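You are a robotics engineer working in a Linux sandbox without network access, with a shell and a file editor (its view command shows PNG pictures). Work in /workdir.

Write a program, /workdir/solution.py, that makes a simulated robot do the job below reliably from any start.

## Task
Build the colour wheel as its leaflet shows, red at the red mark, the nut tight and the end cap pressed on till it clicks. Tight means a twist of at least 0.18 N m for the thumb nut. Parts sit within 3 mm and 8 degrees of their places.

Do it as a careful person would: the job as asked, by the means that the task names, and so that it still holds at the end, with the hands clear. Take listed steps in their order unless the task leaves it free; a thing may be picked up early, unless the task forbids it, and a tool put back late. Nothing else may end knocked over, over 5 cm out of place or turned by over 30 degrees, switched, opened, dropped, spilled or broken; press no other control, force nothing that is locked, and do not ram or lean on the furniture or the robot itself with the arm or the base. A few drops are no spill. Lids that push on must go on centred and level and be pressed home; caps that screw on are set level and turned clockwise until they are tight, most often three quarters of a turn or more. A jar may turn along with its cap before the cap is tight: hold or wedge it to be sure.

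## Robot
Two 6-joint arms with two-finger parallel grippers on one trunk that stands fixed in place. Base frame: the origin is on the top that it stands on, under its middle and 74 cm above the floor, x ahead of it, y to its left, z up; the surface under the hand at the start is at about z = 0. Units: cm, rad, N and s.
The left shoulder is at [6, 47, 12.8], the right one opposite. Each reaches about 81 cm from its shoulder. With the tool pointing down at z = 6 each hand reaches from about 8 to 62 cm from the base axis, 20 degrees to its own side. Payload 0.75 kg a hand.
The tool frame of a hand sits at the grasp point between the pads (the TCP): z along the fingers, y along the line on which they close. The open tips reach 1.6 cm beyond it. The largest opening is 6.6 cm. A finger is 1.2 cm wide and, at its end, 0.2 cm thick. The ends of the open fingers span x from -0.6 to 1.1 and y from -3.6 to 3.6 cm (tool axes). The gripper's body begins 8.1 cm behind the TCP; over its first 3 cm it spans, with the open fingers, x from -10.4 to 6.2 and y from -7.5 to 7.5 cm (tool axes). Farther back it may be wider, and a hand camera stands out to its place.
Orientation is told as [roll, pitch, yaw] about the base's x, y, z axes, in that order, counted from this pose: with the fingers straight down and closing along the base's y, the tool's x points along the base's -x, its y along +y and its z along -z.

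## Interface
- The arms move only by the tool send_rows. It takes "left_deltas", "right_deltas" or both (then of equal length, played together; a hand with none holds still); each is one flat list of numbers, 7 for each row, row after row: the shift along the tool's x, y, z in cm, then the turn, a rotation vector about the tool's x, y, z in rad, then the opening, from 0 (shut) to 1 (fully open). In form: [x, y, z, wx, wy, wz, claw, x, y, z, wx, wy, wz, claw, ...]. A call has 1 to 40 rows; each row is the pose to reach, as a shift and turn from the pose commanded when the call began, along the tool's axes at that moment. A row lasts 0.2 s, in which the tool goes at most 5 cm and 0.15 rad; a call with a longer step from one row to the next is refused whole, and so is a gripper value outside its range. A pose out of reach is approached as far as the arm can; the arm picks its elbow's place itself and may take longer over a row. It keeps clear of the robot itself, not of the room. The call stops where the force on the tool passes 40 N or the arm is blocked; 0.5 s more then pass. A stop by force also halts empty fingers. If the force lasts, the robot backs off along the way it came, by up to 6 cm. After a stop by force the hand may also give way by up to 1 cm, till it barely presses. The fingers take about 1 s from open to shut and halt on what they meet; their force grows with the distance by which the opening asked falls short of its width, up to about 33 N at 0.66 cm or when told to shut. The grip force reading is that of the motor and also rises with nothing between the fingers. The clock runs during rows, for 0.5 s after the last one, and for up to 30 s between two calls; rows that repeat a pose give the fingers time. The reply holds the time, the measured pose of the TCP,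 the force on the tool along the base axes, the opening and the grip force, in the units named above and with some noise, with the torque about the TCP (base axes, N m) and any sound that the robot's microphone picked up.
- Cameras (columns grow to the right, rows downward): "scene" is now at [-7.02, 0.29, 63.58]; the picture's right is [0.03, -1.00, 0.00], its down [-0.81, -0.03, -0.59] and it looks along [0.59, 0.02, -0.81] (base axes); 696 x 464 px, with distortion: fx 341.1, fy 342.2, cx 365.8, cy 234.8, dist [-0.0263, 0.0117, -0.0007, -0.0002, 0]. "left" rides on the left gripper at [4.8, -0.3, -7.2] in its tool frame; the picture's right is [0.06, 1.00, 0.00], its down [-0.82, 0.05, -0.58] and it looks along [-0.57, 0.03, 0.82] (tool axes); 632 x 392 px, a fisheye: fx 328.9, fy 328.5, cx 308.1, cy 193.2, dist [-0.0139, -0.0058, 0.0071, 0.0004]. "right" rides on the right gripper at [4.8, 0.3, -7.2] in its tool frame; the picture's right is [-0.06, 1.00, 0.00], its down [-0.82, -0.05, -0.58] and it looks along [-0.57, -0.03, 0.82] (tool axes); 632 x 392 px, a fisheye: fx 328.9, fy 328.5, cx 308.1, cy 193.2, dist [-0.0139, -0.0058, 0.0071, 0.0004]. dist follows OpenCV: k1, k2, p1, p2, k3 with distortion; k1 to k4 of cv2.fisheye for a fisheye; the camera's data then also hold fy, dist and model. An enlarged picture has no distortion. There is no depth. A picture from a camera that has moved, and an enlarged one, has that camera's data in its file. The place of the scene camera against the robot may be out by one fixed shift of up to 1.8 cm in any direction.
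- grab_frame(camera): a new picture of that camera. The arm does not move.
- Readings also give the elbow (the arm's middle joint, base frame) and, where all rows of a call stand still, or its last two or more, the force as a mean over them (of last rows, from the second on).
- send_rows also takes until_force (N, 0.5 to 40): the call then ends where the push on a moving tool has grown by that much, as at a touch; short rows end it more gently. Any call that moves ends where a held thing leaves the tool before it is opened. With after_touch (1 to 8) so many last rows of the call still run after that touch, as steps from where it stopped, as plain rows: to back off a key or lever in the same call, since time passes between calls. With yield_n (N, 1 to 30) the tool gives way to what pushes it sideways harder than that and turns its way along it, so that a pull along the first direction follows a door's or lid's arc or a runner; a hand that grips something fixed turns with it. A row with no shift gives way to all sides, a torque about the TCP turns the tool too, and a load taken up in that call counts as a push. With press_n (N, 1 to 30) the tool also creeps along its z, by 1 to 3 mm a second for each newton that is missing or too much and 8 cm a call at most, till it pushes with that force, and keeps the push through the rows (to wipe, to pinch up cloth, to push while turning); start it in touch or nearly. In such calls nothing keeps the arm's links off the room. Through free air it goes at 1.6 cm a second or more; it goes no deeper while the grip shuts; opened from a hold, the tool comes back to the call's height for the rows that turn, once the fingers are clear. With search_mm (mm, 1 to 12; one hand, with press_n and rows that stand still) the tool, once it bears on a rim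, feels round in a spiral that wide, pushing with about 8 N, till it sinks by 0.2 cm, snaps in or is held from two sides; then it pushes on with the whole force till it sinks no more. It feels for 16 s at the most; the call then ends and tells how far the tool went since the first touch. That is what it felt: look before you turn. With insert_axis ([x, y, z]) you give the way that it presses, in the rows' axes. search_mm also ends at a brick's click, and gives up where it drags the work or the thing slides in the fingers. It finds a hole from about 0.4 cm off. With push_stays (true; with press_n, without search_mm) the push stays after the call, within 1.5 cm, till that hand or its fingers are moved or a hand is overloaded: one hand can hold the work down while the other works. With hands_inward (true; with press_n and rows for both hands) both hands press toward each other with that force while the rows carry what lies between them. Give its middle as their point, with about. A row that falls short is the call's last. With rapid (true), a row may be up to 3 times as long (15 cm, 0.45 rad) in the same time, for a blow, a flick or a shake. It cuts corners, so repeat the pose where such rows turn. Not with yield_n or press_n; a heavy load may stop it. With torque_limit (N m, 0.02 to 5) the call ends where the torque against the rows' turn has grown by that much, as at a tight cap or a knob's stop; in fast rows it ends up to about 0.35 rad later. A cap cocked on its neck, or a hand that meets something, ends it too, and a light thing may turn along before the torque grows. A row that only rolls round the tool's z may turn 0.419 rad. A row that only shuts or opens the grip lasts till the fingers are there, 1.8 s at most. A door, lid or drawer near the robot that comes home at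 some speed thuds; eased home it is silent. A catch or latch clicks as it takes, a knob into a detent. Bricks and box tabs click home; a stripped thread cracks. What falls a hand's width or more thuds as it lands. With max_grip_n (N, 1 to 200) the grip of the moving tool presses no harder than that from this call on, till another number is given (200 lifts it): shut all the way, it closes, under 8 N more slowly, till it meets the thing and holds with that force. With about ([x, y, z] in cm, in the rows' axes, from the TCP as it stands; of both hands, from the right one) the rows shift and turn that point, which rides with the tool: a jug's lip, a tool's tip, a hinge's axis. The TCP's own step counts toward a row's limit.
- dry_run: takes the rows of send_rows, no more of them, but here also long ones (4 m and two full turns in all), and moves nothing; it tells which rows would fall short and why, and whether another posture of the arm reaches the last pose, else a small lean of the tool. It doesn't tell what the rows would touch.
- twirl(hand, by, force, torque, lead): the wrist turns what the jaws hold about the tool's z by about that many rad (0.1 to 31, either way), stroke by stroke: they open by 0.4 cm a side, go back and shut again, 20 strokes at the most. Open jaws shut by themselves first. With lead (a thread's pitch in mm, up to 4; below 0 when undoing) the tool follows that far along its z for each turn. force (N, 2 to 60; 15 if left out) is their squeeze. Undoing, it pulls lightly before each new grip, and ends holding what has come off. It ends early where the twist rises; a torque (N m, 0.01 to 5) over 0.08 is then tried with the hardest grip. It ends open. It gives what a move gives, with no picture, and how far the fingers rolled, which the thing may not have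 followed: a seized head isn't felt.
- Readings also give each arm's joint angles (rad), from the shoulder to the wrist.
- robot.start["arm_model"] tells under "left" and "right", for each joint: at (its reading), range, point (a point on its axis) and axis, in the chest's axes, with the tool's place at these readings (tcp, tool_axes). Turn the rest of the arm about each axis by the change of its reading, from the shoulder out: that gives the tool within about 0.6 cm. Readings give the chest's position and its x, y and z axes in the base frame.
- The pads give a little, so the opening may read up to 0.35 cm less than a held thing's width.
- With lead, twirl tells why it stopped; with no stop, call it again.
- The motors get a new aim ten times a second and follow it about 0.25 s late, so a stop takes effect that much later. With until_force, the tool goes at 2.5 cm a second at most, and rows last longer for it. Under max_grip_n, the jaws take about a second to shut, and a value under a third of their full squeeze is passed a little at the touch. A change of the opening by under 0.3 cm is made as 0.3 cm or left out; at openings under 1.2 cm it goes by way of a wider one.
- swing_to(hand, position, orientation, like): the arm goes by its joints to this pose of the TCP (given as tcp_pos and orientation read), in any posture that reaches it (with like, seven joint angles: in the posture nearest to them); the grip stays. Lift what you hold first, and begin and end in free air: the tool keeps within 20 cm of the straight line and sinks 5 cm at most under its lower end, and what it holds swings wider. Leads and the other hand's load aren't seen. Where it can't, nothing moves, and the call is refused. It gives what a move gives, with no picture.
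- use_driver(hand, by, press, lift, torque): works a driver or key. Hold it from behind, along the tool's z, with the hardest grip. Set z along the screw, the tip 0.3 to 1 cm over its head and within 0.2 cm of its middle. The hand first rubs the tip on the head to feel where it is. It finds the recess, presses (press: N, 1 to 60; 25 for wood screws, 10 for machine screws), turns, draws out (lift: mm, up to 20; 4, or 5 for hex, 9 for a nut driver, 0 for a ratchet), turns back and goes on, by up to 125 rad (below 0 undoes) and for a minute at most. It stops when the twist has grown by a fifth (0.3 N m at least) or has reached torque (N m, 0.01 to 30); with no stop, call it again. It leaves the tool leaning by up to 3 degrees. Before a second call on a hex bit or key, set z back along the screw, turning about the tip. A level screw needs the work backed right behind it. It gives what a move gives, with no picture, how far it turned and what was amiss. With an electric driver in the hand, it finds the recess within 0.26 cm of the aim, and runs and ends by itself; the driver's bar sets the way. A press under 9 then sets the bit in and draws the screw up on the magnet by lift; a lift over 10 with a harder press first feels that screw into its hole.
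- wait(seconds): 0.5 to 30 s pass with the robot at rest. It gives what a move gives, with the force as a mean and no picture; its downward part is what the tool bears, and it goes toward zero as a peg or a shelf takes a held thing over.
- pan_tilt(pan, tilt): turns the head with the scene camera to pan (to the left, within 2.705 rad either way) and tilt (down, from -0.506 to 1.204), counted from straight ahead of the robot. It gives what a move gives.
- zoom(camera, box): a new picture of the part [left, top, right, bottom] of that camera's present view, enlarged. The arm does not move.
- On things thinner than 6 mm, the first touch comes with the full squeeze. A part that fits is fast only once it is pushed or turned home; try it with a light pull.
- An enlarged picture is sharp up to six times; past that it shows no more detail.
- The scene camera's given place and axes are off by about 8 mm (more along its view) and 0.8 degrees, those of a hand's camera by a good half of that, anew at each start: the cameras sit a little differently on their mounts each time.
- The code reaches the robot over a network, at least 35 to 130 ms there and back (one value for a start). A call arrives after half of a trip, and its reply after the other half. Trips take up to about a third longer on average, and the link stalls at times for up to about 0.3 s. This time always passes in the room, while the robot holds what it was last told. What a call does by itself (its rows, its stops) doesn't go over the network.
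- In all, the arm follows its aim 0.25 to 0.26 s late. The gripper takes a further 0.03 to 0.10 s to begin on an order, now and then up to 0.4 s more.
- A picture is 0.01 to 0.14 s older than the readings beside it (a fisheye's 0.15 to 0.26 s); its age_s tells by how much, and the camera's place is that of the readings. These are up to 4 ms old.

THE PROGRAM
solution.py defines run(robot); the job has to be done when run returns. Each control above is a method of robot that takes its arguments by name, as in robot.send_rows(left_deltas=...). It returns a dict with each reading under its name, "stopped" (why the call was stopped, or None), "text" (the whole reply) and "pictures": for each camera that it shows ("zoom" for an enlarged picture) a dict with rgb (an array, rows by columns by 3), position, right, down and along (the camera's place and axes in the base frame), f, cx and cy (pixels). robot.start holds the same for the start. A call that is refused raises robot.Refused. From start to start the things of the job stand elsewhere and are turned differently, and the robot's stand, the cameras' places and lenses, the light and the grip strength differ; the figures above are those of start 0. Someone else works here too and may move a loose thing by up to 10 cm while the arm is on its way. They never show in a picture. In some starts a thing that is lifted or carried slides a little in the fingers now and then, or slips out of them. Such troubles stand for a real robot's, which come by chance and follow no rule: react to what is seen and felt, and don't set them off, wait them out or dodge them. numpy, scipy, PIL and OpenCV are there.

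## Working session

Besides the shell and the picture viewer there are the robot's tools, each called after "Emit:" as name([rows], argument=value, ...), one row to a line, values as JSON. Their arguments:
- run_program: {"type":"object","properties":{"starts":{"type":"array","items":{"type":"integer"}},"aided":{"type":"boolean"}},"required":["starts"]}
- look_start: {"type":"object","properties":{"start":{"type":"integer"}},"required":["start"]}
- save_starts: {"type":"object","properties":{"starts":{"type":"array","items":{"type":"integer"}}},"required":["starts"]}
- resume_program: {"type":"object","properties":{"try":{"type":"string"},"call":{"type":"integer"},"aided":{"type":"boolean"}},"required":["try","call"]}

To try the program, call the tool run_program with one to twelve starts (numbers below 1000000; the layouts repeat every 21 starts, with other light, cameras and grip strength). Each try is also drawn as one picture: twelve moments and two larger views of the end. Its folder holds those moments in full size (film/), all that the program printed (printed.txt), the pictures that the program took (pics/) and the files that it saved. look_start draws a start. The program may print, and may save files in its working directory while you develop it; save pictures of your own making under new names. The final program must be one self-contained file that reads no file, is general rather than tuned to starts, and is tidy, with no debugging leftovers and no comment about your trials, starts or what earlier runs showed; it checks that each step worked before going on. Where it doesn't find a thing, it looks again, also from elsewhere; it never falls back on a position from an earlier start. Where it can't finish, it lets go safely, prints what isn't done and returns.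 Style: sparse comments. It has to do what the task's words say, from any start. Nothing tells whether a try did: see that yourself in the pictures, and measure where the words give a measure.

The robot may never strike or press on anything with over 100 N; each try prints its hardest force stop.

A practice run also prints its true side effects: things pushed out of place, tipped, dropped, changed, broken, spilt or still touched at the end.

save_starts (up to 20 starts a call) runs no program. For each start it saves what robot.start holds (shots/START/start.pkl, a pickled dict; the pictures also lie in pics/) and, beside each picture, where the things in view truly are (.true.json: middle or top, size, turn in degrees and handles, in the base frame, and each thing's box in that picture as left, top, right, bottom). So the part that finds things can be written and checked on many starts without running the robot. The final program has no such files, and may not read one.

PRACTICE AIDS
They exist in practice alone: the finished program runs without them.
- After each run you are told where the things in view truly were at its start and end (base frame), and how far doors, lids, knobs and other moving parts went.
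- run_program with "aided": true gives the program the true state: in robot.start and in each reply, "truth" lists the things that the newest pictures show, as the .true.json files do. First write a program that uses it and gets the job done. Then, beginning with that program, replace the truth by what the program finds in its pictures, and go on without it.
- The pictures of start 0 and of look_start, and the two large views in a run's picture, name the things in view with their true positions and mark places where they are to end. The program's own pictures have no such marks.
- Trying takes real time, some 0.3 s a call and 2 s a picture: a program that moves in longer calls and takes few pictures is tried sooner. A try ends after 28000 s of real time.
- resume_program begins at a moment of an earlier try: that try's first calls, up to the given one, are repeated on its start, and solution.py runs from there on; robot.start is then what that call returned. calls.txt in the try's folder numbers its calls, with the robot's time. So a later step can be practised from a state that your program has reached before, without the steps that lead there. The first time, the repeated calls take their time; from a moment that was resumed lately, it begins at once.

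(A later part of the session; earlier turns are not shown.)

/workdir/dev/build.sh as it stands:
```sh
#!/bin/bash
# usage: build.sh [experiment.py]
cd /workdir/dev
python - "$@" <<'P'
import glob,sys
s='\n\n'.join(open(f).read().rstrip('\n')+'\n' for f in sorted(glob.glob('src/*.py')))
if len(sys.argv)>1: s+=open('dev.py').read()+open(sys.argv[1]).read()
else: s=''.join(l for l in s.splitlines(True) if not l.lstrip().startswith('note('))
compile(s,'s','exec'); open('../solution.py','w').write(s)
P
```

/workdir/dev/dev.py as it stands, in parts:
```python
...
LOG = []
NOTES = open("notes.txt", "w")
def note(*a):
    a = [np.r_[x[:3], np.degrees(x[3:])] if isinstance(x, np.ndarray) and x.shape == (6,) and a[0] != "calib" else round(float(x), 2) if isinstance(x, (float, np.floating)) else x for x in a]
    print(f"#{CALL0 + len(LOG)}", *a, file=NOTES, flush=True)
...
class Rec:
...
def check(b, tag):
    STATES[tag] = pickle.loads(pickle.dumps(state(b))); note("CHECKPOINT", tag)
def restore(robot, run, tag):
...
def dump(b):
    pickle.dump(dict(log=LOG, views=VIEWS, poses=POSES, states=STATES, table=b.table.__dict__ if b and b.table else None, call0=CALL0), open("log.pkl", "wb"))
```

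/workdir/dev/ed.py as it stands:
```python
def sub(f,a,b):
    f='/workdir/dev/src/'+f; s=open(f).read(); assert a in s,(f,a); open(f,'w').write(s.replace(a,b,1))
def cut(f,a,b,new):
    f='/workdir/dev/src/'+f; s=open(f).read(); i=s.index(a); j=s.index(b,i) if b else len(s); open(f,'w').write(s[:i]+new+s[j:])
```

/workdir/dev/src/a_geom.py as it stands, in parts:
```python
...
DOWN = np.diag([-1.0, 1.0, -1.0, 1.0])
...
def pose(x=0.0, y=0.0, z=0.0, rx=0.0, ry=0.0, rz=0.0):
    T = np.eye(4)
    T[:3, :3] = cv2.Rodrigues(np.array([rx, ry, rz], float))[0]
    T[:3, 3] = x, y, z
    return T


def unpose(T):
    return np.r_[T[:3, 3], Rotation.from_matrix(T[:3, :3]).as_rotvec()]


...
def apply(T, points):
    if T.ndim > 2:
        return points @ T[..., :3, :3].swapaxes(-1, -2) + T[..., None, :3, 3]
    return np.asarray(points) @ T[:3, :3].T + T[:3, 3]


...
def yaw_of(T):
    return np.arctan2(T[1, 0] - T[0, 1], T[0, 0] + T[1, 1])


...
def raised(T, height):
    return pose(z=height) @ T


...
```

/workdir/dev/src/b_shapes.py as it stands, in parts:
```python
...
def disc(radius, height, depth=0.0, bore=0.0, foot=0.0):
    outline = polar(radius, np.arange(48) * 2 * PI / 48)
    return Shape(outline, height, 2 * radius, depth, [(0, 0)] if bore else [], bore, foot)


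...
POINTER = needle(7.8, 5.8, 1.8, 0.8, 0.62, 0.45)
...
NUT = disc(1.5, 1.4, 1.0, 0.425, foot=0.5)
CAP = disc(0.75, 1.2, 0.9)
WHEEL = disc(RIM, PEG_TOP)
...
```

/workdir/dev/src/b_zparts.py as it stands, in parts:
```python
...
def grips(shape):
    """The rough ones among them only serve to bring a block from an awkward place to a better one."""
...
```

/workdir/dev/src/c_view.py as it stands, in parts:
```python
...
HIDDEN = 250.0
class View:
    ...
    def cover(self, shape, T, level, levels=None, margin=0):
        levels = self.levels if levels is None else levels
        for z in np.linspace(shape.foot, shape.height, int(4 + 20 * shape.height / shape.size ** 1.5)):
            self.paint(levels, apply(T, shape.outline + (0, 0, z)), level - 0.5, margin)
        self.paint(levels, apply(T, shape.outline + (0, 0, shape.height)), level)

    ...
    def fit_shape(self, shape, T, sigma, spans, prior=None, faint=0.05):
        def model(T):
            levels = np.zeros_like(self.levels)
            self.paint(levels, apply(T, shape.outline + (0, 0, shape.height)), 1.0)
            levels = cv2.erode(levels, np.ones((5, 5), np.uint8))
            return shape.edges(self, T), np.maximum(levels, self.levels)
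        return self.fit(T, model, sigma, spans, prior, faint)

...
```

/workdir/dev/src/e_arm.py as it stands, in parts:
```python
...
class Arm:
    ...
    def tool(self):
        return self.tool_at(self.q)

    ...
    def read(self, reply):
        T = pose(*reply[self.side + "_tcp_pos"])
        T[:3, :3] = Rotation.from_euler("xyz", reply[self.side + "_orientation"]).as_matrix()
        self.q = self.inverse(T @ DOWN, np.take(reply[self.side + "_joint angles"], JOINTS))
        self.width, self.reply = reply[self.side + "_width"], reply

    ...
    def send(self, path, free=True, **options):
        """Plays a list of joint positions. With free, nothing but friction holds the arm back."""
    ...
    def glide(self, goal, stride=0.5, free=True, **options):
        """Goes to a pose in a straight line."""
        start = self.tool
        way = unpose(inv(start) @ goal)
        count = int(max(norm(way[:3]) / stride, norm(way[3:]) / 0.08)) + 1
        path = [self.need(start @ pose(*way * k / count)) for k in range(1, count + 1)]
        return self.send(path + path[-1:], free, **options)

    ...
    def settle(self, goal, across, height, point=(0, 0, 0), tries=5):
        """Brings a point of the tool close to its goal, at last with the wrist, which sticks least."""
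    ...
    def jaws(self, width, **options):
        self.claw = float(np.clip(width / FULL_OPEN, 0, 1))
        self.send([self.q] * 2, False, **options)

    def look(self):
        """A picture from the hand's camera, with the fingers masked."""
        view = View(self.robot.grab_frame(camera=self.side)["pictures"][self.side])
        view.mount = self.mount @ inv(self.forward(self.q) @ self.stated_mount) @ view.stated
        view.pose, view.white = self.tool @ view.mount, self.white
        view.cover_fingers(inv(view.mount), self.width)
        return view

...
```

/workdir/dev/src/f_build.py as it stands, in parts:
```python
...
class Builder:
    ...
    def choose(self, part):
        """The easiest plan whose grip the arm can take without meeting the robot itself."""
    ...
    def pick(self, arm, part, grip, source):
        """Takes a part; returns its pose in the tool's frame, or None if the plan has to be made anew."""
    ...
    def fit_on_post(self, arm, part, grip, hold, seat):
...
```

```bash
cd /workdir/dev && cat > x2.py <<'E'
def run(robot):
    b = restore(Rec(robot), "011_start0", 15)
    try:
        arm = b.active; part = b.parts[15]
        hold = inv(grips(NUT)[0].tool) @ pose(0.05, 0.04, 0.05)
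        def off(): return unpose(inv(b.wheel) @ arm.tool @ hold)
        def F(): return arm.reply[arm.side + "_ft_force"], arm.reply[arm.side + "_wrist_torque"], arm.width, round(arm.q[5], 2)
        axis = [float(x) for x in -arm.tool[2, :3]]
        arm.send([arm.q] * 2, False, press_n=6, search_mm=4, insert_axis=axis)
        note("search", off(), F())
        z = off()[2]
        def roll(to, step, **o):
            while abs(to - arm.q[5]) > 0.1:
                by = np.clip(to - arm.q[5], -3, 3); n = int(abs(by) / step) + 1
                rows = [x for k in range(1, n + 1) for x in (0, 0, 0, 0, 0, float(by * k / n), arm.claw)][:280]
                arm.read(b.robot.send_rows(**{arm.side + "_deltas": rows}, **o))
                note("  roll", F(), apply(inv(b.wheel) @ arm.tool, (0, 0, 0)))
                if arm.reply["stopped"]: return False
            return True
        def nut():
            view = arm.look()
            T, share, _ = view.fit_shape(NUT, inv(view.pose) @ b.wheel @ pose(z=z), (0.2, 0.2, 0.3, 0.02, 0.02, 0.02), (12, 6, 3, 2))
            N = inv(b.wheel) @ view.pose @ T
            note("nut", unpose(N), share)
            view.cover(NUT, T, HIDDEN)
            T, share, _ = view.fit_shape(POINTER, inv(view.pose) @ b.wheel @ pose(z=3.8), (0.1, 0.1, 0.1, 0.02, 0.02, 0.1), (12, 6, 3, 2))
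            note("pointer", unpose(inv(b.wheel) @ view.pose @ T), share)
            return N
        for stroke in range(8):
            arm.jaws(4.2)
            roll(-2.85, 0.4)
            N = nut(); z = N[2, 3]
            if stroke and tight: break
            goal = b.wheel @ pose(*N[:3, 3] + (0, 0, 2.0), rz=yaw_of(inv(b.wheel) @ arm.tool @ DOWN)) @ DOWN
            arm.settle(goal, 0.08, 0.15, (0, 0, 1))
            arm.jaws(0, max_grip_n=15)
            note("grip", F(), arm.reply[arm.side + "_grip_force"], apply(inv(b.wheel) @ arm.tool, (0, 0, 0)))
            tight = not roll(2.85, 0.3, torque_limit=0.12)
            check(b, f"s{stroke}")
        note([t for t in arm.reply.get("truth", []) if "cap" in str(t) or "nut" in str(t)])
    except Exception:
        traceback.print_exc(file=NOTES)
    dump(b); NOTES.flush()
E
./build.sh x2.py
```

```text
(no output)
```

Emit:
resume_program(try="011_start0", call=184, aided=true)

```text
start 0: the program ran to its end; ended at 470 s after 91 calls; force stops 0; side effects: cw nut is still touched; picture: runs/014_start0/film.png
truly, at the start (base frame, cm): red colour block middle [21.7, -15.4, 1.7], turned -22.0 degrees; orange colour block middle [34.1, -38.0, 1.7], turned -107.0 degrees; yellow colour block middle [14.7, 8.2, 0.8], turned -122.0 degrees; green colour block middle [36.3, 23.0, 1.7], turned -90.0 degrees; teal colour block middle [33.5, -23.7, 1.7], turned -82.0 degrees; blue colour block middle [17.9, 36.0, 1.2], turned -56.0 degrees; purple colour block middle [21.0, -32.5, 1.7], turned 53.0 degrees; pink colour block middle [48.9, 34.6, 1.7], turned -9.0 degrees; white shade block middle [41.9, 22.3, 2.3], turned -96.0 degrees; grey shade block middle [43.4, -39.1, 2.3], turned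 50.0 degrees; black shade block middle [35.2, 41.2, 2.3], turned 90.0 degrees; brown shade block middle [41.1, -17.3, 2.3], turned -84.0 degrees; wooden hub middle [48.7, 14.8, 2.8], turned -90.0 degrees; pointer middle [49.0, 2.5, 1.3], turned 96.0 degrees; steel collar middle [46.8, -12.3, 1.3], turned -180.0 degrees; thumb nut middle [49.7, -20.2, 1.6], turned -90.0 degrees
truly, at the end (base frame, cm): red colour block middle [21.7, -15.4, 1.7], turned -22.0 degrees; orange colour block middle [34.1, -38.0, 1.7], turned -107.0 degrees; yellow colour block middle [14.7, 8.2, 0.8], turned -122.0 degrees; green colour block middle [36.3, 23.0, 1.7], turned -90.0 degrees; teal colour block middle [33.5, -23.7, 1.7], turned -82.0 degrees; blue colour block middle [17.9, 36.0, 1.2], turned -56.0 degrees; purple colour block middle [21.0, -32.5, 1.7], turned 53.0 degrees; pink colour block middle [48.9, 34.6, 1.7], turned -9.0 degrees; white shade block middle [34.6, -1.8, 4.1], turned -135.0 degrees; grey shade block middle [43.4, -39.1, 2.3], turned 50.0 degrees; black shade block middle [35.2, 41.2, 2.3], turned 90.0 degrees; brown shade block middle [41.1, -17.3, 2.3], turned -84.0 degrees; wooden hub middle [32.1, 0.7, 4.6], turned -30.0 degrees; pointer middle [32.2, 0.7, 6.9], turned 135.0 degrees; steel collar middle [32.1, 0.6, 7.7], turned 30.0 degrees; thumb nut middle [32.2, 0.6, 8.8], turned 100.0 degrees
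```

```bash
cd /workdir && cat runs/014*/notes.txt | grep -v miss | cut -c1-420
```

```text
#185 STOP stopped in row 2 (right hand): it sank and bears again, or is held from two sides; the commanded pose is now the measured one
#185 TEXT the right tool went since the first touch: [-0.17, 0.09, -2.11]
#185 TEXT stopped in row 2 (right hand): it sank and bears again, or is held from two sides; the commanded pose is now the measured one
#185 search [ -0.02   0.12   6.15   1.04  -1.33 -14.44] ([-5.0, -6.2, -4.0], [0.06, -0.11, 0.0], 2.9, np.float64(1.33))
#187   roll ([-1.3, -0.9, -0.2], [-0.03, 0.08, -0.1], 4.2, np.float64(-1.66)) [ 0.12 -0.13  8.06]
#188   roll ([-5.2, -9.3, -2.6], [0.08, 0.02, -0.07], 4.2, np.float64(-2.85)) [ 0.07 -0.09  8.07]
#189 nut [ 0.12 -0.02  6.16  0.16 -0.24  0.03] 0.79
#189 pointer [-0.06 -0.04  3.73 -0.21  0.3   4.17] 0.86
#195 grip ([-6.4, -10.9, 0.0], [0.15, -0.11, -0.04], 2.73, np.float64(-2.86)) 15.2 [-0.04  0.01  7.98]
#196   roll ([4.3, 6.2, 3.7], [-0.07, 0.08, 0.12], 2.72, np.float64(0.13)) [0.01 0.07 7.9 ]
#197   roll ([-5.0, -8.6, -0.1], [0.11, -0.15, 0.05], 2.72, np.float64(2.85)) [-0.02 -0.    7.86]
#197 CHECKPOINT s0
#199   roll ([-1.0, -1.9, 0.4], [-0.06, 0.09, -0.03], 4.21, np.float64(-0.13)) [ 0.08 -0.05  7.82]
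#200   roll ([-6.1, -9.4, -1.2], [0.08, 0.03, -0.06], 4.21, np.float64(-2.85)) [ 0.03 -0.08  7.89]
#201 nut [ 0.13  0.12  6.06  0.39 -0.39  0.01] 0.83
#201 pointer [-0.02  0.12  3.74 -0.27  0.2   4.75] 0.91
#207 grip ([0.4, 2.0, 0.0], [0.08, -0.1, 0.06], 2.8, np.float64(-2.85)) 13.0 [0.17 0.15 8.23]
#208   roll ([4.8, 9.1, -0.2], [-0.19, 0.0, 0.12], 2.72, np.float64(0.15)) [0.06 0.02 8.19]
#209   roll ([5.3, 11.9, 2.9], [-0.16, 0.12, 0.09], 2.72, np.float64(2.84)) [ 0.15 -0.01  8.18]
#209 CHECKPOINT s1
#211   roll ([-2.5, -4.5, -3.1], [0.08, -0.03, -0.09], 4.21, np.float64(-0.13)) [ 0.17 -0.04  8.33]
#212   roll ([3.6, 8.1, 1.0], [-0.11, 0.01, -0.03], 4.21, np.float64(-2.85)) [0.21 0.03 8.3 ]
#213 nut [ 0.28 -0.05  5.94  0.64 -0.51  0.04] 0.81
#213 pointer [ 0.01  0.07  3.8  -0.05  0.11  0.5 ] 0.44
#218 grip ([-3.7, -7.3, -0.4], [-0.04, -0.08, -0.07], 2.84, np.float64(-2.85)) 13.2 [ 0.17 -0.17  7.88]
#219   roll ([-1.6, -4.9, 0.5], [0.05, 0.07, 0.12], 2.72, np.float64(0.14)) [ 0.13 -0.12  7.81]
#220   roll ([2.4, 2.6, 2.3], [0.01, 0.06, 0.09], 2.72, np.float64(2.84)) [0.23 0.14 7.77]
#220 CHECKPOINT s2
#222   roll ([-3.9, -6.7, -1.3], [0.11, -0.01, -0.05], 4.21, np.float64(-0.13)) [0.25 0.03 7.94]
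#223   roll ([0.6, 2.2, 1.6], [0.06, -0.02, -0.04], 4.21, np.float64(-2.86)) [0.33 0.14 7.8 ]
#224 nut [ 0.32  0.    5.85  0.52 -0.01  0.01] 0.86
#224 pointer [ 0.01 -0.02  3.79 -0.05 -0.08 -1.25] 0.38
#227 grip ([0.2, -0.8, 0.5], [0.13, -0.02, 0.02], 2.84, np.float64(-2.86)) 15.3 [ 0.17 -0.05  7.95]
#228   roll ([1.9, 3.2, -0.1], [-0.05, 0.06, 0.1], 2.72, np.float64(0.14)) [ 0.12 -0.08  7.93]
#229   roll ([1.2, 2.6, 0.0], [-0.13, 0.09, 0.1], 2.72, np.float64(2.85)) [ 0.15 -0.09  7.89]
#229 CHECKPOINT s3
#231   roll ([2.9, 7.1, -0.2], [0.11, -0.01, -0.08], 4.21, np.float64(-0.13)) [ 0.12 -0.04  7.87]
#232   roll ([0.4, 1.6, -1.7], [0.0, -0.01, -0.07], 4.21, np.float64(-2.85)) [ 0.15 -0.04  7.83]
#233 nut [ 0.31  0.01  5.74  0.35 -0.6   0.03] 0.85
#233 pointer [-0.05  0.02  3.78 -0.13  0.15  0.  ] 0.29
#238 grip ([-4.0, -5.9, -1.0], [0.1, 0.05, 0.06], 2.79, np.float64(-2.85)) 16.1 [0.35 0.11 7.63]
#239   roll ([-3.7, -3.5, 1.4], [-0.09, 0.09, 0.1], 2.72, np.float64(0.14)) [ 0.15 -0.01  7.61]
#240   roll ([-1.2, -2.0, 0.0], [-0.04, 0.09, 0.1], 2.72, np.float64(2.85)) [0.36 0.19 7.53]
#240 CHECKPOINT s4
#242   roll ([-2.6, -3.1, -0.1], [-0.05, 0.03, -0.1], 4.21, np.float64(-0.13)) [0.5  0.06 7.58]
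#243   roll ([1.7, 3.9, 0.8], [0.0, -0.09, -0.03], 4.21, np.float64(-2.86)) [0.53 0.11 7.43]
#244 nut [ 0.42 -0.03  5.59  0.72 -0.34 -0.06] 0.91
#244 pointer [ 0.   -0.    3.81  0.1   0.09  1.92] 0.33
#250 grip ([-0.6, -0.8, 1.4], [0.04, -0.08, -0.03], 2.76, np.float64(-2.85)) 16.2 [ 0.44 -0.04  6.88]
#251   roll ([-1.7, -2.0, 0.4], [-0.08, 0.07, 0.14], 2.72, np.float64(0.14)) [ 0.23 -0.26  6.79]
#252   roll ([6.1, 9.8, 3.9], [-0.05, 0.07, 0.08], 2.72, np.float64(2.85)) [0.36 0.03 6.75]
#252 CHECKPOINT s5
#254   roll ([-5.8, -8.7, -2.4], [0.08, -0.06, -0.02], 4.21, np.float64(-0.12)) [ 0.19 -0.29  6.66]
#255   roll ([-1.4, -1.6, 0.2], [0.12, 0.02, -0.05], 4.21, np.float64(-2.85)) [ 0.29 -0.07  6.77]
#256 nut [ 0.5  -0.1   5.51  0.32 -0.38  0.  ] 0.84
#256 pointer [-0.04  0.06  3.77 -0.01 -0.03  0.98] 0.35
#262 grip ([-5.9, -10.3, -0.5], [0.12, -0.09, -0.09], 2.8, np.float64(-2.86)) 13.1 [ 0.5  -0.03  7.66]
#263   roll ([-6.2, -11.4, 0.2], [0.0, 0.17, 0.09], 2.72, np.float64(0.13)) [ 0.23 -0.14  7.6 ]
#264   roll ([0.3, -0.4, 0.4], [0.15, -0.04, 0.26], 2.74, np.float64(2.84)) [0.35 0.2  7.56]
#264 CHECKPOINT s6
#266   roll ([-2.8, -5.8, -0.9], [-0.05, 0.04, -0.06], 4.24, np.float64(-0.12)) [0.24 0.14 7.72]
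#267   roll ([2.7, 6.3, 2.5], [-0.12, -0.01, -0.04], 4.24, np.float64(-2.85)) [0.25 0.17 7.55]
#268 nut [0.2  0.04 5.45 0.28 0.06 0.01] 0.31
#268 pointer [ 0.03  0.12  3.76 -0.08 -0.18 -1.15] 0.34
#274 grip ([3.8, 6.4, 0.1], [0.01, -0.02, 0.02], 2.79, np.float64(-2.85)) 12.4 [ 0.38 -0.04  7.52]
#275 STOP stopped in row 3 (right hand): the torque grew by the amount asked; the commanded pose is now the measured one
#275 TEXT stopped in row 3 (right hand): the torque grew by the amount asked; the commanded pose is now the measured one
#275   roll ([-3.3, -6.8, -0.5], [0.05, -0.07, -0.13], 2.8, np.float64(-2.5)) [ 0.42 -0.08  7.55]
#275 CHECKPOINT s7
#275 [{'name': 'thumb nut', 'centre': [32.2, 0.6, 8.8], 'size': [3.0, 3.0, 1.4], 'yaw': 100.0, 'tilt': 0, 'foot_top_z': [8.1, 9.5]}]
```

```bash
cd /workdir/dev && python - <<'E'
from ed import *
sub('b_shapes.py','CAP = disc(0.75, 1.2, 0.9)','CAP = disc(0.75, 1.6, 0.9)')
E
cat > x2.py <<'E'
def run(robot):
    b = restore(Rec(robot), "014_start0", "s5")
    try:
        arm = b.active; part = b.parts[15]
        def F(): return arm.reply[arm.side + "_ft_force"], arm.reply[arm.side + "_wrist_torque"], arm.width, round(float(arm.q[5]), 3)
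        z = 5.5
        def roll(to, step, **o):
            while abs(to - arm.q[5]) > 0.03:
                by = np.clip(to - arm.q[5], -3, 3); n = int(abs(by) / step) + 1
                rows = [x for k in range(1, n + 1) for x in (0, 0, 0, 0, 0, float(by * k / n), arm.claw)][:280]
                arm.read(b.robot.send_rows(**{arm.side + "_deltas": rows}, **o))
                note("  roll", F(), apply(inv(b.wheel) @ arm.tool, (0, 0, 0)))
                if arm.reply["stopped"]: return False
                if abs(by) < 0.2: break
            return True
        def truth():
            v = arm.look()
            note([(t["name"], t["centre"], t["yaw"]) for t in LOG[-1][2]["truth"] if t["name"].split()[0] in ("thumb", "pointer", "white", "steel")])
        arm.jaws(4.2)
        roll(-2.85, 0.4)
        arm.glide(raised(arm.tool, 0.6))
        truth()
        arm.jaws(0, max_grip_n=200)
        roll(2.85, 0.2, torque_limit=0.05, press_n=8)
        truth()
        for k in range(10):
            roll(arm.q[5] + 0.06, 0.03, press_n=10)
            if arm.reply[arm.side + "_wrist_torque"][2] > 0.5: break
        truth()
        roll(arm.q[5] + 0.5, 0.03, press_n=10, torque_limit=0.3)
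        truth()
        arm.jaws(4.2)
        arm.glide(raised(arm.tool, 4), 1.0)
        check(b, "tight")
        cap = b.parts[16]
        arm, grip, source, target, final = b.choose(cap)
        hold = b.pick(arm, cap, grip, source)
        for l in LOG:
            for t in l[2].get("truth", []):
                if "cap" in t["name"]: tt = t
        note(tt)
        b.fit_on_post(arm, cap, grip, hold, target)
        check(b, "cap")
        def off(): return unpose(inv(b.wheel) @ arm.tool @ hold)
        axis = [float(x) for x in -arm.tool[2, :3]]
        arm.send([arm.q] * 2, False, press_n=20, search_mm=4, insert_axis=axis)
        note("search", off(), F())
        arm.look()
        note([t for t in LOG[-1][2]["truth"] if "cap" in t["name"]])
    except Exception:
        traceback.print_exc(file=NOTES)
    dump(b); NOTES.flush()
E
./build.sh x2.py
```

```text
(no output)
```

Emit:
resume_program(try="014_start0", call=252, aided=true)

```text
start 0: the program ran to its end; ended at 591 s after 192 calls; force stops 0; side effects: none; picture: runs/015_start0/film.png
truly, at the start (base frame, cm): red colour block middle [21.7, -15.4, 1.7], turned -22.0 degrees; orange colour block middle [34.1, -38.0, 1.7], turned -107.0 degrees; yellow colour block middle [14.7, 8.2, 0.8], turned -122.0 degrees; green colour block middle [36.3, 23.0, 1.7], turned -90.0 degrees; teal colour block middle [33.5, -23.7, 1.7], turned -82.0 degrees; blue colour block middle [17.9, 36.0, 1.2], turned -56.0 degrees; purple colour block middle [21.0, -32.5, 1.7], turned 53.0 degrees; pink colour block middle [48.9, 34.6, 1.7], turned -9.0 degrees; white shade block middle [41.9, 22.3, 2.3], turned -96.0 degrees; grey shade block middle [43.4, -39.1, 2.3], turned 50.0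 degrees; black shade block middle [35.2, 41.2, 2.3], turned 90.0 degrees; brown shade block middle [41.1, -17.3, 2.3], turned -84.0 degrees; wooden hub middle [48.7, 14.8, 2.8], turned -90.0 degrees; pointer middle [49.0, 2.5, 1.3], turned 96.0 degrees; steel collar middle [46.8, -12.3, 1.3], turned -180.0 degrees; thumb nut middle [49.7, -20.2, 1.6], turned -90.0 degrees
truly, at the end (base frame, cm): red colour block middle [21.9, -15.6, 1.7], turned -22.0 degrees; orange colour block middle [34.3, -38.2, 1.7], turned -107.0 degrees; yellow colour block middle [14.7, 8.2, 0.8], turned -122.0 degrees; green colour block middle [36.5, 22.8, 1.7], turned -90.0 degrees; teal colour block middle [33.7, -23.9, 1.7], turned -82.0 degrees; blue colour block middle [17.9, 35.9, 1.2], turned -57.0 degrees; purple colour block middle [21.1, -32.7, 1.7], turned 53.0 degrees; pink colour block middle [49.0, 34.4, 1.7], turned -9.0 degrees; white shade block middle [46.7, -13.2, 4.1], turned -154.0 degrees; grey shade block middle [43.6, -39.3, 2.3], turned 50.0 degrees; black shade block middle [35.4, 41.0, 2.3], turned 90.0 degrees; brown shade block middle [41.8, -22.9, 2.3], turned -152.0 degrees; wooden hub middle [45.2, -10.1, 4.6], turned -49.0 degrees; pointer middle [45.2, -10.1, 6.9], turned 117.0 degrees; steel collar middle [45.1, -10.1, 7.7], turned 11.0 degrees; thumb nut middle [45.1, -10.2, 8.8], turned 74.0 degrees
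```

```bash
cd /workdir && cat runs/015*/notes.txt | grep -v miss | cut -c1-420
```

```text
#254   roll ([-4.0, -5.5, -1.8], [-0.01, 0.07, -0.07], 4.21, -0.122) [ 0.24 -0.21  6.62]
#255   roll ([-7.8, -10.7, -2.5], [0.04, -0.04, -0.06], 4.21, -2.857) [ 0.2 -0.2  6.7]
#257 [('white shade block', [34.7, -1.7, 4.1], -135.0), ('pointer', [32.3, 0.7, 6.9], 136.0), ('steel collar', [32.2, 0.7, 7.7], 30.0), ('thumb nut', [32.3, 0.6, 8.9], 56.0)]
#259   roll ([-0.6, -0.3, 14.7], [-0.28, 0.2, 0.08], 2.69, 0.121) [ 0.26 -0.05  7.37]
#260 STOP stopped in row 14 (right hand): the torque grew by the amount asked; the commanded pose is now the measured one
#260 TEXT stopped in row 14 (right hand): the torque grew by the amount asked; the commanded pose is now the measured one
#260   roll ([4.8, 10.0, 5.6], [-0.1, 0.17, -0.2], 2.69, 2.832) [0.39 0.23 7.2 ]
#261 [('white shade block', [34.7, -1.5, 4.1], -136.0), ('pointer', [32.4, 1.0, 6.9], 135.0), ('steel collar', [32.3, 0.9, 7.7], 29.0), ('thumb nut', [32.3, 0.9, 8.8], 102.0)]
#262   roll ([2.5, 4.4, 10.9], [-0.24, 0.16, 0.35], 2.69, 2.865) [0.4  0.27 7.19]
#263   roll ([2.0, 3.7, 11.3], [-0.17, 0.19, 0.36], 2.7, 2.922) [0.4  0.32 7.17]
#264   roll ([-2.7, -7.2, 6.6], [-0.06, 0.0, 0.48], 2.7, 2.981) [0.41 0.33 7.16]
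#265   roll ([0.2, -0.7, 13.6], [-0.23, 0.1, 0.27], 2.73, 3.046) [0.46 0.44 7.06]
#266   roll ([1.2, 1.9, 13.9], [-0.24, 0.08, 0.25], 2.72, 3.051) [0.51 0.51 6.99]
#267   roll ([0.7, 3.3, 14.3], [-0.23, 0.08, 0.16], 2.72, 3.051) [0.52 0.52 6.98]
#268   roll ([-2.0, -3.1, 9.7], [-0.07, -0.09, 0.16], 2.72, 3.051) [0.52 0.53 6.97]
#269   roll ([-0.5, 0.1, 12.1], [-0.19, 0.14, 0.2], 2.72, 3.05) [0.52 0.53 6.97]
#270   roll ([-1.8, -0.1, 13.1], [-0.21, 0.04, 0.32], 2.72, 3.051) [0.53 0.53 6.97]
#271   roll ([0.3, 2.0, 13.5], [-0.17, 0.1, 0.21], 2.72, 3.054) [0.53 0.53 6.97]
#272 [('white shade block', [34.8, -1.4, 4.1], -136.0), ('pointer', [32.4, 1.0, 6.9], 135.0), ('steel collar', [32.3, 1.0, 7.7], 29.0), ('thumb nut', [32.3, 1.0, 8.8], 96.0)]
#273   roll ([0.0, 4.2, 14.0], [-0.18, 0.1, 0.16], 2.72, 3.054) [0.53 0.54 6.97]
#274   roll ([-1.9, 0.6, 11.3], [-0.23, 0.05, 0.16], 2.72, 3.053) [0.54 0.54 6.96]
#275   roll ([-1.0, 1.5, 12.6], [-0.19, 0.06, 0.16], 2.72, 3.053) [0.54 0.54 6.96]
#276   roll ([-0.5, 3.0, 14.7], [-0.25, -0.02, 0.2], 2.72, 3.053) [0.55 0.55 6.96]
#277   roll ([-2.2, 3.7, 12.8], [-0.17, -0.02, 0.18], 2.7, 3.053) [0.56 0.55 6.96]
#278   roll ([-1.7, 5.9, 14.4], [-0.21, 0.0, 0.11], 2.7, 3.054) [0.56 0.55 6.94]
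#279   roll ([-1.5, 6.5, 13.0], [-0.19, -0.02, 0.09], 2.7, 3.054) [0.56 0.54 6.92]
#280   roll ([-7.9, -6.5, 7.9], [0.06, -0.17, 0.25], 2.7, 3.055) [0.56 0.54 6.92]
#281   roll ([-6.0, -0.8, 9.9], [-0.13, -0.09, 0.17], 2.7, 3.054) [0.57 0.54 6.92]
#282   roll ([-3.0, 5.3, 12.5], [-0.2, 0.05, 0.19], 2.7, 3.054) [0.57 0.54 6.92]
#283   roll ([-2.0, 7.6, 13.7], [-0.2, 0.01, 0.15], 2.7, 3.053) [0.58 0.54 6.92]
#284   roll ([-4.1, 2.4, 12.1], [-0.18, 0.07, 0.12], 2.7, 3.053) [0.58 0.54 6.92]
#285   roll ([-2.2, 5.3, 15.1], [-0.18, -0.01, 0.22], 2.7, 3.053) [0.58 0.54 6.91]
#286   roll ([-1.8, 7.2, 13.9], [-0.2, 0.0, 0.15], 2.7, 3.055) [0.59 0.54 6.91]
#287   roll ([-2.8, 7.9, 13.1], [-0.22, 0.01, 0.13], 2.7, 3.054) [0.6  0.54 6.91]
#288   roll ([-3.4, 7.5, 14.1], [-0.2, -0.06, 0.19], 2.7, 3.055) [0.6  0.54 6.91]
#289   roll ([-2.2, 8.5, 12.9], [-0.2, 0.0, 0.16], 2.7, 3.054) [0.61 0.54 6.91]
#290   roll ([-5.0, 4.4, 11.5], [-0.18, -0.03, 0.14], 2.7, 3.054) [0.61 0.54 6.91]
#291   roll ([-9.4, -1.1, 8.0], [0.01, -0.2, 0.14], 2.7, 3.054) [0.61 0.55 6.91]
#292   roll ([-7.7, 1.3, 9.3], [-0.03, -0.17, 0.12], 2.7, 3.054) [0.62 0.55 6.91]
#293   roll ([-7.0, 4.0, 10.2], [-0.15, -0.14, 0.23], 2.7, 3.055) [0.62 0.54 6.9 ]
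#294   roll ([-5.3, 6.5, 10.6], [-0.1, -0.1, 0.17], 2.7, 3.054) [0.63 0.54 6.9 ]
#295   roll ([-8.6, 1.9, 10.1], [-0.05, -0.16, 0.11], 2.7, 3.054) [0.64 0.54 6.9 ]
#296   roll ([-6.7, 5.3, 11.2], [-0.14, -0.09, 0.07], 2.7, 3.055) [0.65 0.53 6.9 ]
#297   roll ([-7.9, 4.0, 10.4], [-0.17, -0.09, 0.19], 2.72, 3.054) [0.65 0.53 6.89]
#298   roll ([-6.4, 6.7, 11.7], [-0.17, -0.03, 0.14], 2.72, 3.055) [0.66 0.53 6.89]
#299   roll ([-7.2, 8.9, 13.1], [-0.14, -0.03, 0.12], 2.72, 3.053) [0.69 0.51 6.9 ]
#300   roll ([-8.5, 4.4, 11.0], [-0.13, -0.09, 0.06], 2.72, 3.055) [0.7  0.51 6.9 ]
#301   roll ([-10.2, 1.5, 9.6], [0.08, -0.01, 0.13], 2.72, 3.054) [0.71 0.51 6.9 ]
#302   roll ([-9.7, 4.2, 10.2], [0.02, -0.01, 0.21], 2.72, 3.054) [0.72 0.5  6.9 ]
#303   roll ([-8.8, 6.7, 11.1], [-0.06, 0.0, 0.16], 2.72, 3.056) [0.73 0.5  6.9 ]
#304   roll ([-8.5, 7.4, 12.0], [-0.05, 0.0, 0.13], 2.72, 3.055) [0.74 0.49 6.9 ]
#305   roll ([-9.9, 5.1, 10.3], [-0.1, -0.07, 0.11], 2.72, 3.055) [0.73 0.47 6.93]
#306   roll ([-9.9, 5.3, 10.6], [-0.08, -0.09, 0.07], 2.72, 3.055) [0.75 0.46 6.93]
#307   roll ([-9.1, 8.6, 12.0], [-0.11, -0.09, 0.18], 2.72, 3.055) [0.76 0.46 6.93]
#308   roll ([-7.5, 10.6, 13.2], [-0.17, -0.03, 0.13], 2.72, 3.055) [0.77 0.45 6.92]
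#309   roll ([-8.1, 12.2, 14.0], [-0.16, -0.03, 0.06], 2.72, 3.056) [0.78 0.46 6.9 ]
#310   roll ([-6.7, 13.2, 13.3], [-0.15, -0.04, 0.03], 2.72, 3.055) [0.79 0.45 6.9 ]
#311   roll ([-7.0, 13.2, 13.5], [-0.2, -0.06, 0.19], 2.72, 3.056) [0.81 0.44 6.89]
#312   roll ([-9.9, 9.6, 12.2], [-0.16, -0.08, 0.11], 2.72, 3.056) [0.82 0.44 6.89]
#313   roll ([-3.6, 7.0, 10.3], [0.04, 0.17, 0.14], 2.72, 3.057) [ 2.64 -0.57  6.88]
#314   roll ([-4.9, 9.5, 11.5], [-0.03, 0.14, -0.01], 2.72, 3.057) [ 2.79 -0.7   6.84]
#315   roll ([-4.8, 12.0, 13.5], [-0.08, 0.05, 0.09], 2.7, 3.056) [ 2.8  -0.7   6.84]
#316   roll ([-4.7, 11.6, 12.8], [-0.08, 0.07, 0.03], 2.7, 3.056) [ 2.8  -0.71  6.84]
#317   roll ([-6.3, 7.4, 12.2], [-0.05, 0.04, -0.06], 2.72, 3.056) [ 2.81 -0.71  6.84]
#318   roll ([-9.3, 5.2, 9.6], [0.17, 0.04, 0.17], 2.7, 3.057) [ 2.82 -0.72  6.84]
#319   roll ([-7.5, 6.0, 10.9], [0.09, 0.13, 0.07], 2.7, 3.057) [ 2.83 -0.72  6.84]
#320   roll ([-7.4, 7.9, 10.3], [0.0, 0.05, 0.05], 2.72, 3.057) [ 2.84 -0.73  6.84]
#321   roll ([-11.6, 2.4, 7.8], [0.11, -0.25, 0.13], 2.7, 3.057) [ 2.84 -0.73  6.87]
#322   roll ([-10.1, 4.3, 8.4], [0.07, -0.26, 0.06], 2.7, 3.058) [ 2.85 -0.74  6.87]
#323   roll ([-12.7, 1.5, 8.0], [0.12, -0.2, 0.06], 2.7, 3.056) [ 2.86 -0.75  6.87]
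#324   roll ([-7.1, 9.2, 13.4], [-0.04, -0.01, 0.2], 2.7, 3.057) [ 2.87 -0.76  6.86]
#325   roll ([-6.8, 11.7, 12.9], [-0.05, 0.06, 0.18], 2.72, 3.057) [ 2.88 -0.76  6.86]
#326   roll ([-6.2, 11.8, 13.0], [-0.07, 0.01, 0.12], 2.72, 3.057) [ 2.89 -0.77  6.86]
#327   roll ([-6.3, 13.7, 13.9], [-0.1, -0.05, 0.05], 2.72, 3.056) [ 2.92 -0.76  6.85]
#328   roll ([-6.4, 13.9, 13.0], [-0.12, -0.03, 0.04], 2.72, 3.058) [ 2.93 -0.76  6.85]
#329   roll ([-5.8, 15.0, 13.9], [-0.13, -0.07, 0.17], 2.72, 3.057) [ 2.94 -0.77  6.85]
#330   roll ([-6.6, 15.5, 13.8], [-0.18, -0.05, 0.1], 2.72, 3.058) [ 2.96 -0.78  6.85]
#331   roll ([-2.4, 13.6, 13.3], [0.01, 0.19, -0.01], 2.7, 3.058) [ 4.14 -1.55  6.86]
#332   roll ([-4.0, 11.8, 12.7], [-0.07, 0.11, 0.02], 2.7, 3.057) [ 4.69 -1.93  6.85]
#333   roll ([-7.4, 6.6, 10.0], [0.08, -0.1, 0.12], 2.7, 3.057) [ 4.7  -1.93  6.85]
#334   roll ([-7.3, 8.1, 11.2], [0.07, -0.11, 0.06], 2.7, 3.059) [ 4.7  -1.94  6.85]
#335   roll ([-8.0, 8.6, 11.7], [0.0, -0.08, 0.04], 2.7, 3.057) [ 4.71 -1.94  6.85]
#336   roll ([-6.7, 10.8, 11.4], [-0.11, -0.14, -0.02], 2.7, 3.057) [ 4.72 -1.95  6.85]
#337   roll ([-6.0, 11.2, 12.5], [-0.19, -0.06, 0.1], 2.7, 3.055) [ 4.73 -1.96  6.84]
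#338   roll ([-5.6, 12.1, 11.7], [-0.14, -0.05, 0.05], 2.7, 3.057) [ 4.74 -1.97  6.84]
#339   roll ([-4.8, 14.0, 12.7], [-0.19, -0.07, 0.01], 2.7, 3.057) [ 4.74 -1.96  6.84]
#340   roll ([-5.6, 13.3, 12.9], [-0.16, -0.08, -0.05], 2.7, 3.055) [ 4.75 -1.97  6.84]
#341   roll ([-6.6, 11.8, 12.1], [0.1, 0.14, 0.21], 2.7, 3.055) [ 4.76 -1.97  6.84]
#342   roll ([-5.8, 12.4, 12.3], [0.03, 0.13, 0.1], 2.7, 3.057) [ 4.77 -1.98  6.84]
#343   roll ([-5.8, 14.2, 12.2], [0.01, 0.11, 0.11], 2.7, 3.057) [ 4.78 -1.99  6.84]
#344   roll ([-4.5, 14.5, 14.3], [0.0, 0.08, 0.22], 2.7, 3.058) [ 4.79 -2.    6.84]
#345   roll ([-4.2, 16.9, 14.4], [-0.06, 0.07, 0.17], 2.7, 3.057) [ 4.8  -2.02  6.85]
#346   roll ([-5.5, 15.4, 13.8], [-0.08, 0.03, 0.08], 2.7, 3.059) [ 4.82 -2.03  6.84]
#347   roll ([-4.9, 16.3, 14.5], [-0.08, 0.06, 0.06], 2.7, 3.058) [ 4.83 -2.04  6.84]
#348   roll ([-5.1, 8.2, 10.5], [0.04, -0.08, -0.04], 2.7, 3.057) [ 6.59 -3.41  6.84]
#349   roll ([-3.1, 12.5, 14.1], [0.03, 0.18, 0.01], 2.7, 3.056) [ 6.59 -3.41  6.83]
#350   roll ([-9.1, 4.6, 10.0], [0.23, -0.04, 0.18], 2.7, 3.055) [ 6.6  -3.41  6.83]
#351   roll ([-9.6, 6.4, 9.9], [0.23, 0.05, 0.13], 2.7, 3.057) [ 6.61 -3.42  6.83]
#352   roll ([-8.4, 6.9, 10.3], [0.18, -0.07, 0.07], 2.7, 3.057) [ 6.61 -3.43  6.83]
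#353   roll ([-7.8, 7.5, 10.7], [0.2, -0.02, 0.03], 2.7, 3.057) [ 6.62 -3.44  6.83]
#354   roll ([-8.3, 8.4, 10.3], [0.17, -0.11, 0.15], 2.7, 3.057) [ 6.63 -3.45  6.83]
#355   roll ([-8.4, 7.8, 11.5], [0.13, -0.11, 0.13], 2.7, 3.057) [ 6.64 -3.45  6.83]
#356   roll ([-7.7, 10.7, 12.5], [0.04, -0.02, 0.06], 2.7, 3.057) [ 6.62 -3.47  6.83]
#357   roll ([-7.2, 10.8, 13.0], [0.02, -0.03, 0.2], 2.7, 3.056) [ 6.62 -3.48  6.83]
#358   roll ([-7.0, 10.8, 12.9], [0.01, -0.03, 0.14], 2.7, 3.058) [ 6.63 -3.49  6.83]
#359   roll ([-10.5, 7.6, 11.6], [0.08, -0.11, 0.13], 2.7, 3.057) [ 6.64 -3.5   6.83]
#360   roll ([-8.5, 13.0, 13.1], [-0.06, -0.04, 0.05], 2.7, 3.057) [ 6.65 -3.51  6.83]
#361   roll ([-6.8, 13.1, 13.6], [-0.04, -0.07, 0.19], 2.7, 3.059) [ 6.66 -3.52  6.83]
#362   roll ([-7.3, 12.8, 13.1], [-0.07, -0.09, 0.13], 2.7, 3.058) [ 6.67 -3.52  6.83]
#363   roll ([-7.3, 13.6, 12.9], [-0.14, -0.06, 0.14], 2.7, 3.057) [ 6.69 -3.53  6.83]
#364   roll ([-6.2, 11.7, 10.6], [0.0, -0.25, -0.09], 2.7, 3.058) [ 6.76 -3.58  6.81]
#365   roll ([-4.7, 8.8, 12.9], [0.09, 0.06, 0.12], 2.7, 3.057) [ 8.25 -4.75  6.8 ]
#366   roll ([-4.9, 10.8, 13.2], [0.06, 0.09, 0.1], 2.7, 3.057) [ 8.25 -4.76  6.8 ]
#367   roll ([-6.4, 10.1, 12.3], [-0.04, 0.08, 0.05], 2.7, 3.056) [ 8.26 -4.77  6.8 ]
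#368   roll ([-6.3, 12.7, 12.8], [-0.08, 0.04, -0.03], 2.7, 3.056) [ 8.27 -4.77  6.8 ]
#369   roll ([-1.7, 15.7, 13.7], [-0.03, 0.08, 0.15], 2.7, 3.056) [ 8.27 -4.78  6.8 ]
#370   roll ([-2.6, 15.0, 13.7], [-0.04, 0.09, 0.09], 2.7, 3.056) [ 8.28 -4.79  6.8 ]
#371   roll ([-2.5, 15.4, 13.9], [-0.02, 0.06, 0.1], 2.7, 3.055) [ 8.29 -4.8   6.8 ]
#372   roll ([-3.1, 16.0, 14.8], [-0.09, 0.02, 0.17], 2.7, 3.057) [ 8.3  -4.78  6.81]
#373   roll ([-3.5, 15.7, 15.0], [-0.04, -0.01, 0.14], 2.7, 3.057) [ 8.31 -4.79  6.81]
#374   roll ([-4.7, 14.0, 14.9], [-0.06, 0.06, 0.11], 2.7, 3.057) [ 8.32 -4.8   6.81]
#375   roll ([-5.7, 15.3, 13.4], [-0.05, 0.02, 0.02], 2.7, 3.057) [ 8.32 -4.81  6.81]
#376   roll ([-3.4, 16.7, 14.3], [-0.1, -0.02, 0.21], 2.7, 3.058) [ 8.33 -4.82  6.81]
#377   roll ([-3.8, 18.0, 13.1], [-0.15, 0.0, 0.16], 2.7, 3.056) [ 8.35 -4.83  6.81]
#378   roll ([-4.1, 17.2, 15.7], [-0.15, -0.03, 0.07], 2.7, 3.058) [ 8.34 -4.85  6.79]
#379   roll ([-4.2, 16.1, 15.0], [-0.18, -0.05, 0.03], 2.7, 3.057) [ 8.34 -4.86  6.78]
#380   roll ([-1.5, 12.6, 14.5], [0.22, 0.24, 0.11], 2.7, 3.057) [ 9.85 -6.21  6.77]
#381   roll ([-0.7, 14.6, 14.9], [-0.06, 0.12, 0.11], 2.7, 3.058) [ 9.9  -6.26  6.77]
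#382   roll ([-1.0, 15.5, 14.7], [-0.04, 0.08, 0.02], 2.7, 3.057) [ 9.93 -6.27  6.78]
#383   roll ([-9.8, 6.8, 9.2], [0.25, -0.1, 0.06], 2.7, 3.057) [ 9.94 -6.28  6.78]
#384   roll ([-9.4, 7.7, 10.4], [0.25, -0.09, 0.02], 2.7, 3.057) [ 9.94 -6.29  6.78]
#385   roll ([-3.5, 14.0, 14.2], [-0.14, -0.06, 0.09], 2.7, 3.059) [ 9.95 -6.3   6.78]
#386   roll ([-1.4, 15.5, 13.9], [-0.15, -0.04, 0.07], 2.7, 3.058) [ 9.95 -6.31  6.78]
#387   roll ([-2.2, 16.6, 15.1], [-0.17, 0.03, 0.03], 2.7, 3.057) [ 9.96 -6.32  6.77]
#388   roll ([-7.3, 10.1, 10.6], [0.18, -0.16, 0.16], 2.7, 3.057) [ 9.99 -6.31  6.76]
#389   roll ([-8.2, 10.5, 11.0], [0.2, -0.11, 0.14], 2.7, 3.056) [10.   -6.32  6.75]
#390   roll ([-8.8, 10.6, 11.4], [0.15, -0.18, 0.05], 2.7, 3.058) [10.02 -6.34  6.75]
#391   roll ([-5.7, 14.0, 13.0], [0.05, -0.1, 0.09], 2.7, 3.058) [10.03 -6.36  6.75]
#392   roll ([-3.0, 18.7, 14.5], [-0.18, -0.03, 0.13], 2.7, 3.057) [10.02 -6.38  6.77]
#393   roll ([-2.4, 18.4, 15.3], [-0.17, -0.05, 0.07], 2.7, 3.057) [10.04 -6.4   6.76]
#394   roll ([-6.0, 8.8, 10.3], [0.09, -0.1, -0.1], 2.7, 3.056) [10.99 -7.46  6.75]
#395   roll ([-6.5, 9.1, 12.6], [0.12, 0.02, 0.02], 2.7, 3.057) [11.23 -7.68  6.74]
#396   roll ([-8.4, 8.6, 12.6], [0.17, 0.01, 0.03], 2.7, 3.057) [11.24 -7.68  6.74]
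#397   roll ([-4.0, 12.6, 15.6], [-0.07, 0.09, -0.04], 2.7, 3.056) [11.24 -7.69  6.74]
#398   roll ([-1.6, 14.6, 14.8], [-0.04, 0.1, 0.15], 2.7, 3.055) [11.25 -7.7   6.74]
#399   roll ([-10.2, 8.1, 10.0], [0.19, -0.14, 0.13], 2.7, 3.057) [11.25 -7.71  6.74]
#400   roll ([-9.1, 9.8, 12.0], [0.22, -0.09, 0.05], 2.7, 3.057) [11.26 -7.72  6.74]
#401   roll ([-5.0, 13.0, 14.0], [0.1, -0.04, 0.06], 2.7, 3.057) [11.27 -7.73  6.75]
#402   roll ([-5.7, 12.6, 13.2], [0.09, -0.07, 0.21], 2.7, 3.057) [11.27 -7.74  6.75]
#403   roll ([-6.5, 12.9, 13.5], [0.1, -0.09, 0.08], 2.7, 3.056) [11.28 -7.75  6.75]
#404   roll ([-7.8, 12.2, 12.5], [0.13, -0.11, 0.06], 2.7, 3.056) [11.29 -7.76  6.75]
#405   roll ([-8.0, 11.7, 12.6], [0.13, -0.14, 0.22], 2.7, 3.058) [11.3  -7.77  6.75]
#406   roll ([-4.3, 15.5, 14.1], [-0.04, 0.0, 0.13], 2.7, 3.056) [11.31 -7.78  6.75]
#407   roll ([-5.7, 15.2, 14.8], [0.0, -0.04, 0.08], 2.7, 3.056) [11.31 -7.8   6.75]
#408   roll ([-7.5, 14.8, 14.2], [-0.01, -0.14, 0.06], 2.7, 3.058) [11.32 -7.81  6.75]
#409   roll ([-6.2, 10.9, 14.5], [0.18, -0.06, 0.17], 2.7, 3.057) [11.82 -8.32  6.75]
#410   roll ([-2.7, 13.0, 14.5], [0.02, 0.09, 0.06], 2.7, 3.058) [12.7  -9.25  6.75]
#411   roll ([-0.4, 15.3, 15.5], [0.0, 0.14, 0.07], 2.7, 3.058) [12.71 -9.25  6.75]
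#412   roll ([-1.4, 14.6, 14.7], [-0.06, 0.09, 0.04], 2.7, 3.057) [12.71 -9.26  6.75]
#413   roll ([-1.3, 16.0, 15.2], [-0.12, -0.02, 0.12], 2.7, 3.058) [12.71 -9.27  6.75]
#414   roll ([-4.0, 14.3, 13.8], [-0.11, -0.06, 0.09], 2.7, 3.057) [12.72 -9.28  6.75]
#415   roll ([-4.0, 14.0, 13.8], [-0.13, -0.06, -0.02], 2.7, 3.057) [12.72 -9.29  6.75]
#416   roll ([-7.5, 10.4, 11.5], [0.08, -0.29, 0.14], 2.7, 3.057) [12.73 -9.3   6.75]
#417   roll ([-8.4, 9.8, 11.1], [0.11, -0.27, 0.11], 2.7, 3.057) [12.72 -9.31  6.72]
#418   roll ([-8.5, 10.5, 12.0], [0.06, -0.27, 0.06], 2.7, 3.059) [12.72 -9.32  6.72]
#419   roll ([-9.2, 10.6, 12.5], [0.1, -0.24, 0.01], 2.7, 3.057) [12.73 -9.34  6.71]
#420   roll ([-7.2, 12.7, 12.8], [0.07, -0.27, 0.15], 2.7, 3.058) [12.74 -9.35  6.71]
#421   roll ([-7.9, 12.7, 12.7], [0.03, -0.26, 0.1], 2.7, 3.057) [12.74 -9.36  6.71]
#422   roll ([-1.6, 17.5, 15.3], [-0.16, -0.01, 0.09], 2.7, 3.058) [12.75 -9.39  6.72]
#423   roll ([-3.0, 18.3, 15.3], [-0.15, -0.04, 0.04], 2.7, 3.058) [12.75 -9.4   6.72]
#424   roll ([-4.0, 13.5, 16.5], [0.0, 0.09, 0.15], 2.7, 3.055) [ 13.52 -10.4    6.71]
#425   roll ([-3.6, 15.1, 15.1], [-0.05, 0.1, 0.09], 2.7, 3.056) [ 13.52 -10.41   6.71]
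#426   roll ([-2.0, 16.1, 15.2], [-0.05, 0.09, 0.07], 2.7, 3.056) [ 13.52 -10.41   6.71]
#427   roll ([-5.0, 13.6, 15.5], [0.05, -0.05, 0.13], 2.7, 3.056) [ 13.52 -10.42   6.7 ]
#428   roll ([-6.6, 12.7, 15.1], [0.07, -0.11, 0.1], 2.7, 3.055) [ 13.52 -10.43   6.7 ]
#429   roll ([-7.5, 11.7, 14.6], [0.09, -0.09, 0.05], 2.7, 3.055) [ 13.52 -10.44   6.7 ]
#430   roll ([-2.6, 17.9, 15.1], [-0.11, -0.03, 0.15], 2.7, 3.056) [ 13.52 -10.45   6.7 ]
#431   roll ([-4.4, 16.3, 15.7], [-0.02, -0.01, 0.14], 2.7, 3.056) [ 13.5  -10.47   6.69]
#432   roll ([-4.9, 15.4, 15.6], [-0.02, -0.07, 0.08], 2.7, 3.056) [ 13.5  -10.48   6.69]
#433   roll ([-4.6, 16.1, 16.1], [-0.09, -0.1, 0.2], 2.7, 3.055) [ 13.5  -10.49   6.69]
#434   roll ([-3.2, 18.2, 15.9], [-0.12, -0.01, 0.22], 2.7, 3.056) [ 13.5  -10.5    6.69]
#435   roll ([-4.5, 17.0, 16.1], [-0.11, -0.07, 0.1], 2.7, 3.056) [ 13.5  -10.51   6.69]
#436   roll ([-3.8, 18.9, 16.4], [-0.19, -0.05, 0.07], 2.7, 3.054) [ 13.5  -10.52   6.69]
#437   roll ([-9.5, 13.8, 13.8], [0.12, -0.19, 0.19], 2.7, 3.055) [ 13.5  -10.53   6.7 ]
#438   roll ([-7.1, 16.6, 15.1], [0.08, -0.2, 0.2], 2.7, 3.055) [ 13.5  -10.55   6.7 ]
#439   roll ([-7.8, 15.6, 14.9], [0.06, -0.21, 0.13], 2.7, 3.055) [ 13.5  -10.56   6.69]
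#440   roll ([-8.2, 15.1, 13.9], [0.07, -0.17, 0.09], 2.7, 3.055) [ 13.5  -10.58   6.69]
#441   roll ([-7.3, 16.8, 15.2], [0.06, -0.22, 0.2], 2.7, 3.054) [ 13.52 -10.61   6.69]
#442 STOP stopped in row 2 (right hand): the arm was blocked; the commanded pose is now the measured one
#442 TEXT stops so far: 1
#442 TEXT stopped in row 2 (right hand): the arm was blocked; the commanded pose is now the measured one
#442   roll ([-3.2, -3.3, 0.1], [0.18, -0.06, 0.05], 2.69, 3.054) [ 13.51 -10.65   6.71]
#443 [('white shade block', [46.7, -13.2, 4.1], -154.0), ('pointer', [45.2, -10.1, 6.9], 117.0), ('steel collar', [45.1, -10.1, 7.7], 11.0), ('thumb nut', [45.1, -10.2, 8.8], 74.0)]
#444 TEXT stops so far: 1
Traceback (most recent call last):
  File "solution.py", line 1308, in run
    arm.glide(raised(arm.tool, 4), 1.0)
    ~~~~~~~~~^^^^^^^^^^^^^^^^^^^^^^^^^^
  File "solution.py", line 752, in glide
    path = [self.need(start @ pose(*way * k / count)) for k in range(1, count + 1)]
            ~~~~~~~~~^^^^^^^^^^^^^^^^^^^^^^^^^^^^^^^^
  File "solution.py", line 689, in need
    raise Trouble(f"the {self.side} hand can't reach its goal")
<run_path>.Trouble: the right hand can't reach its goal
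```

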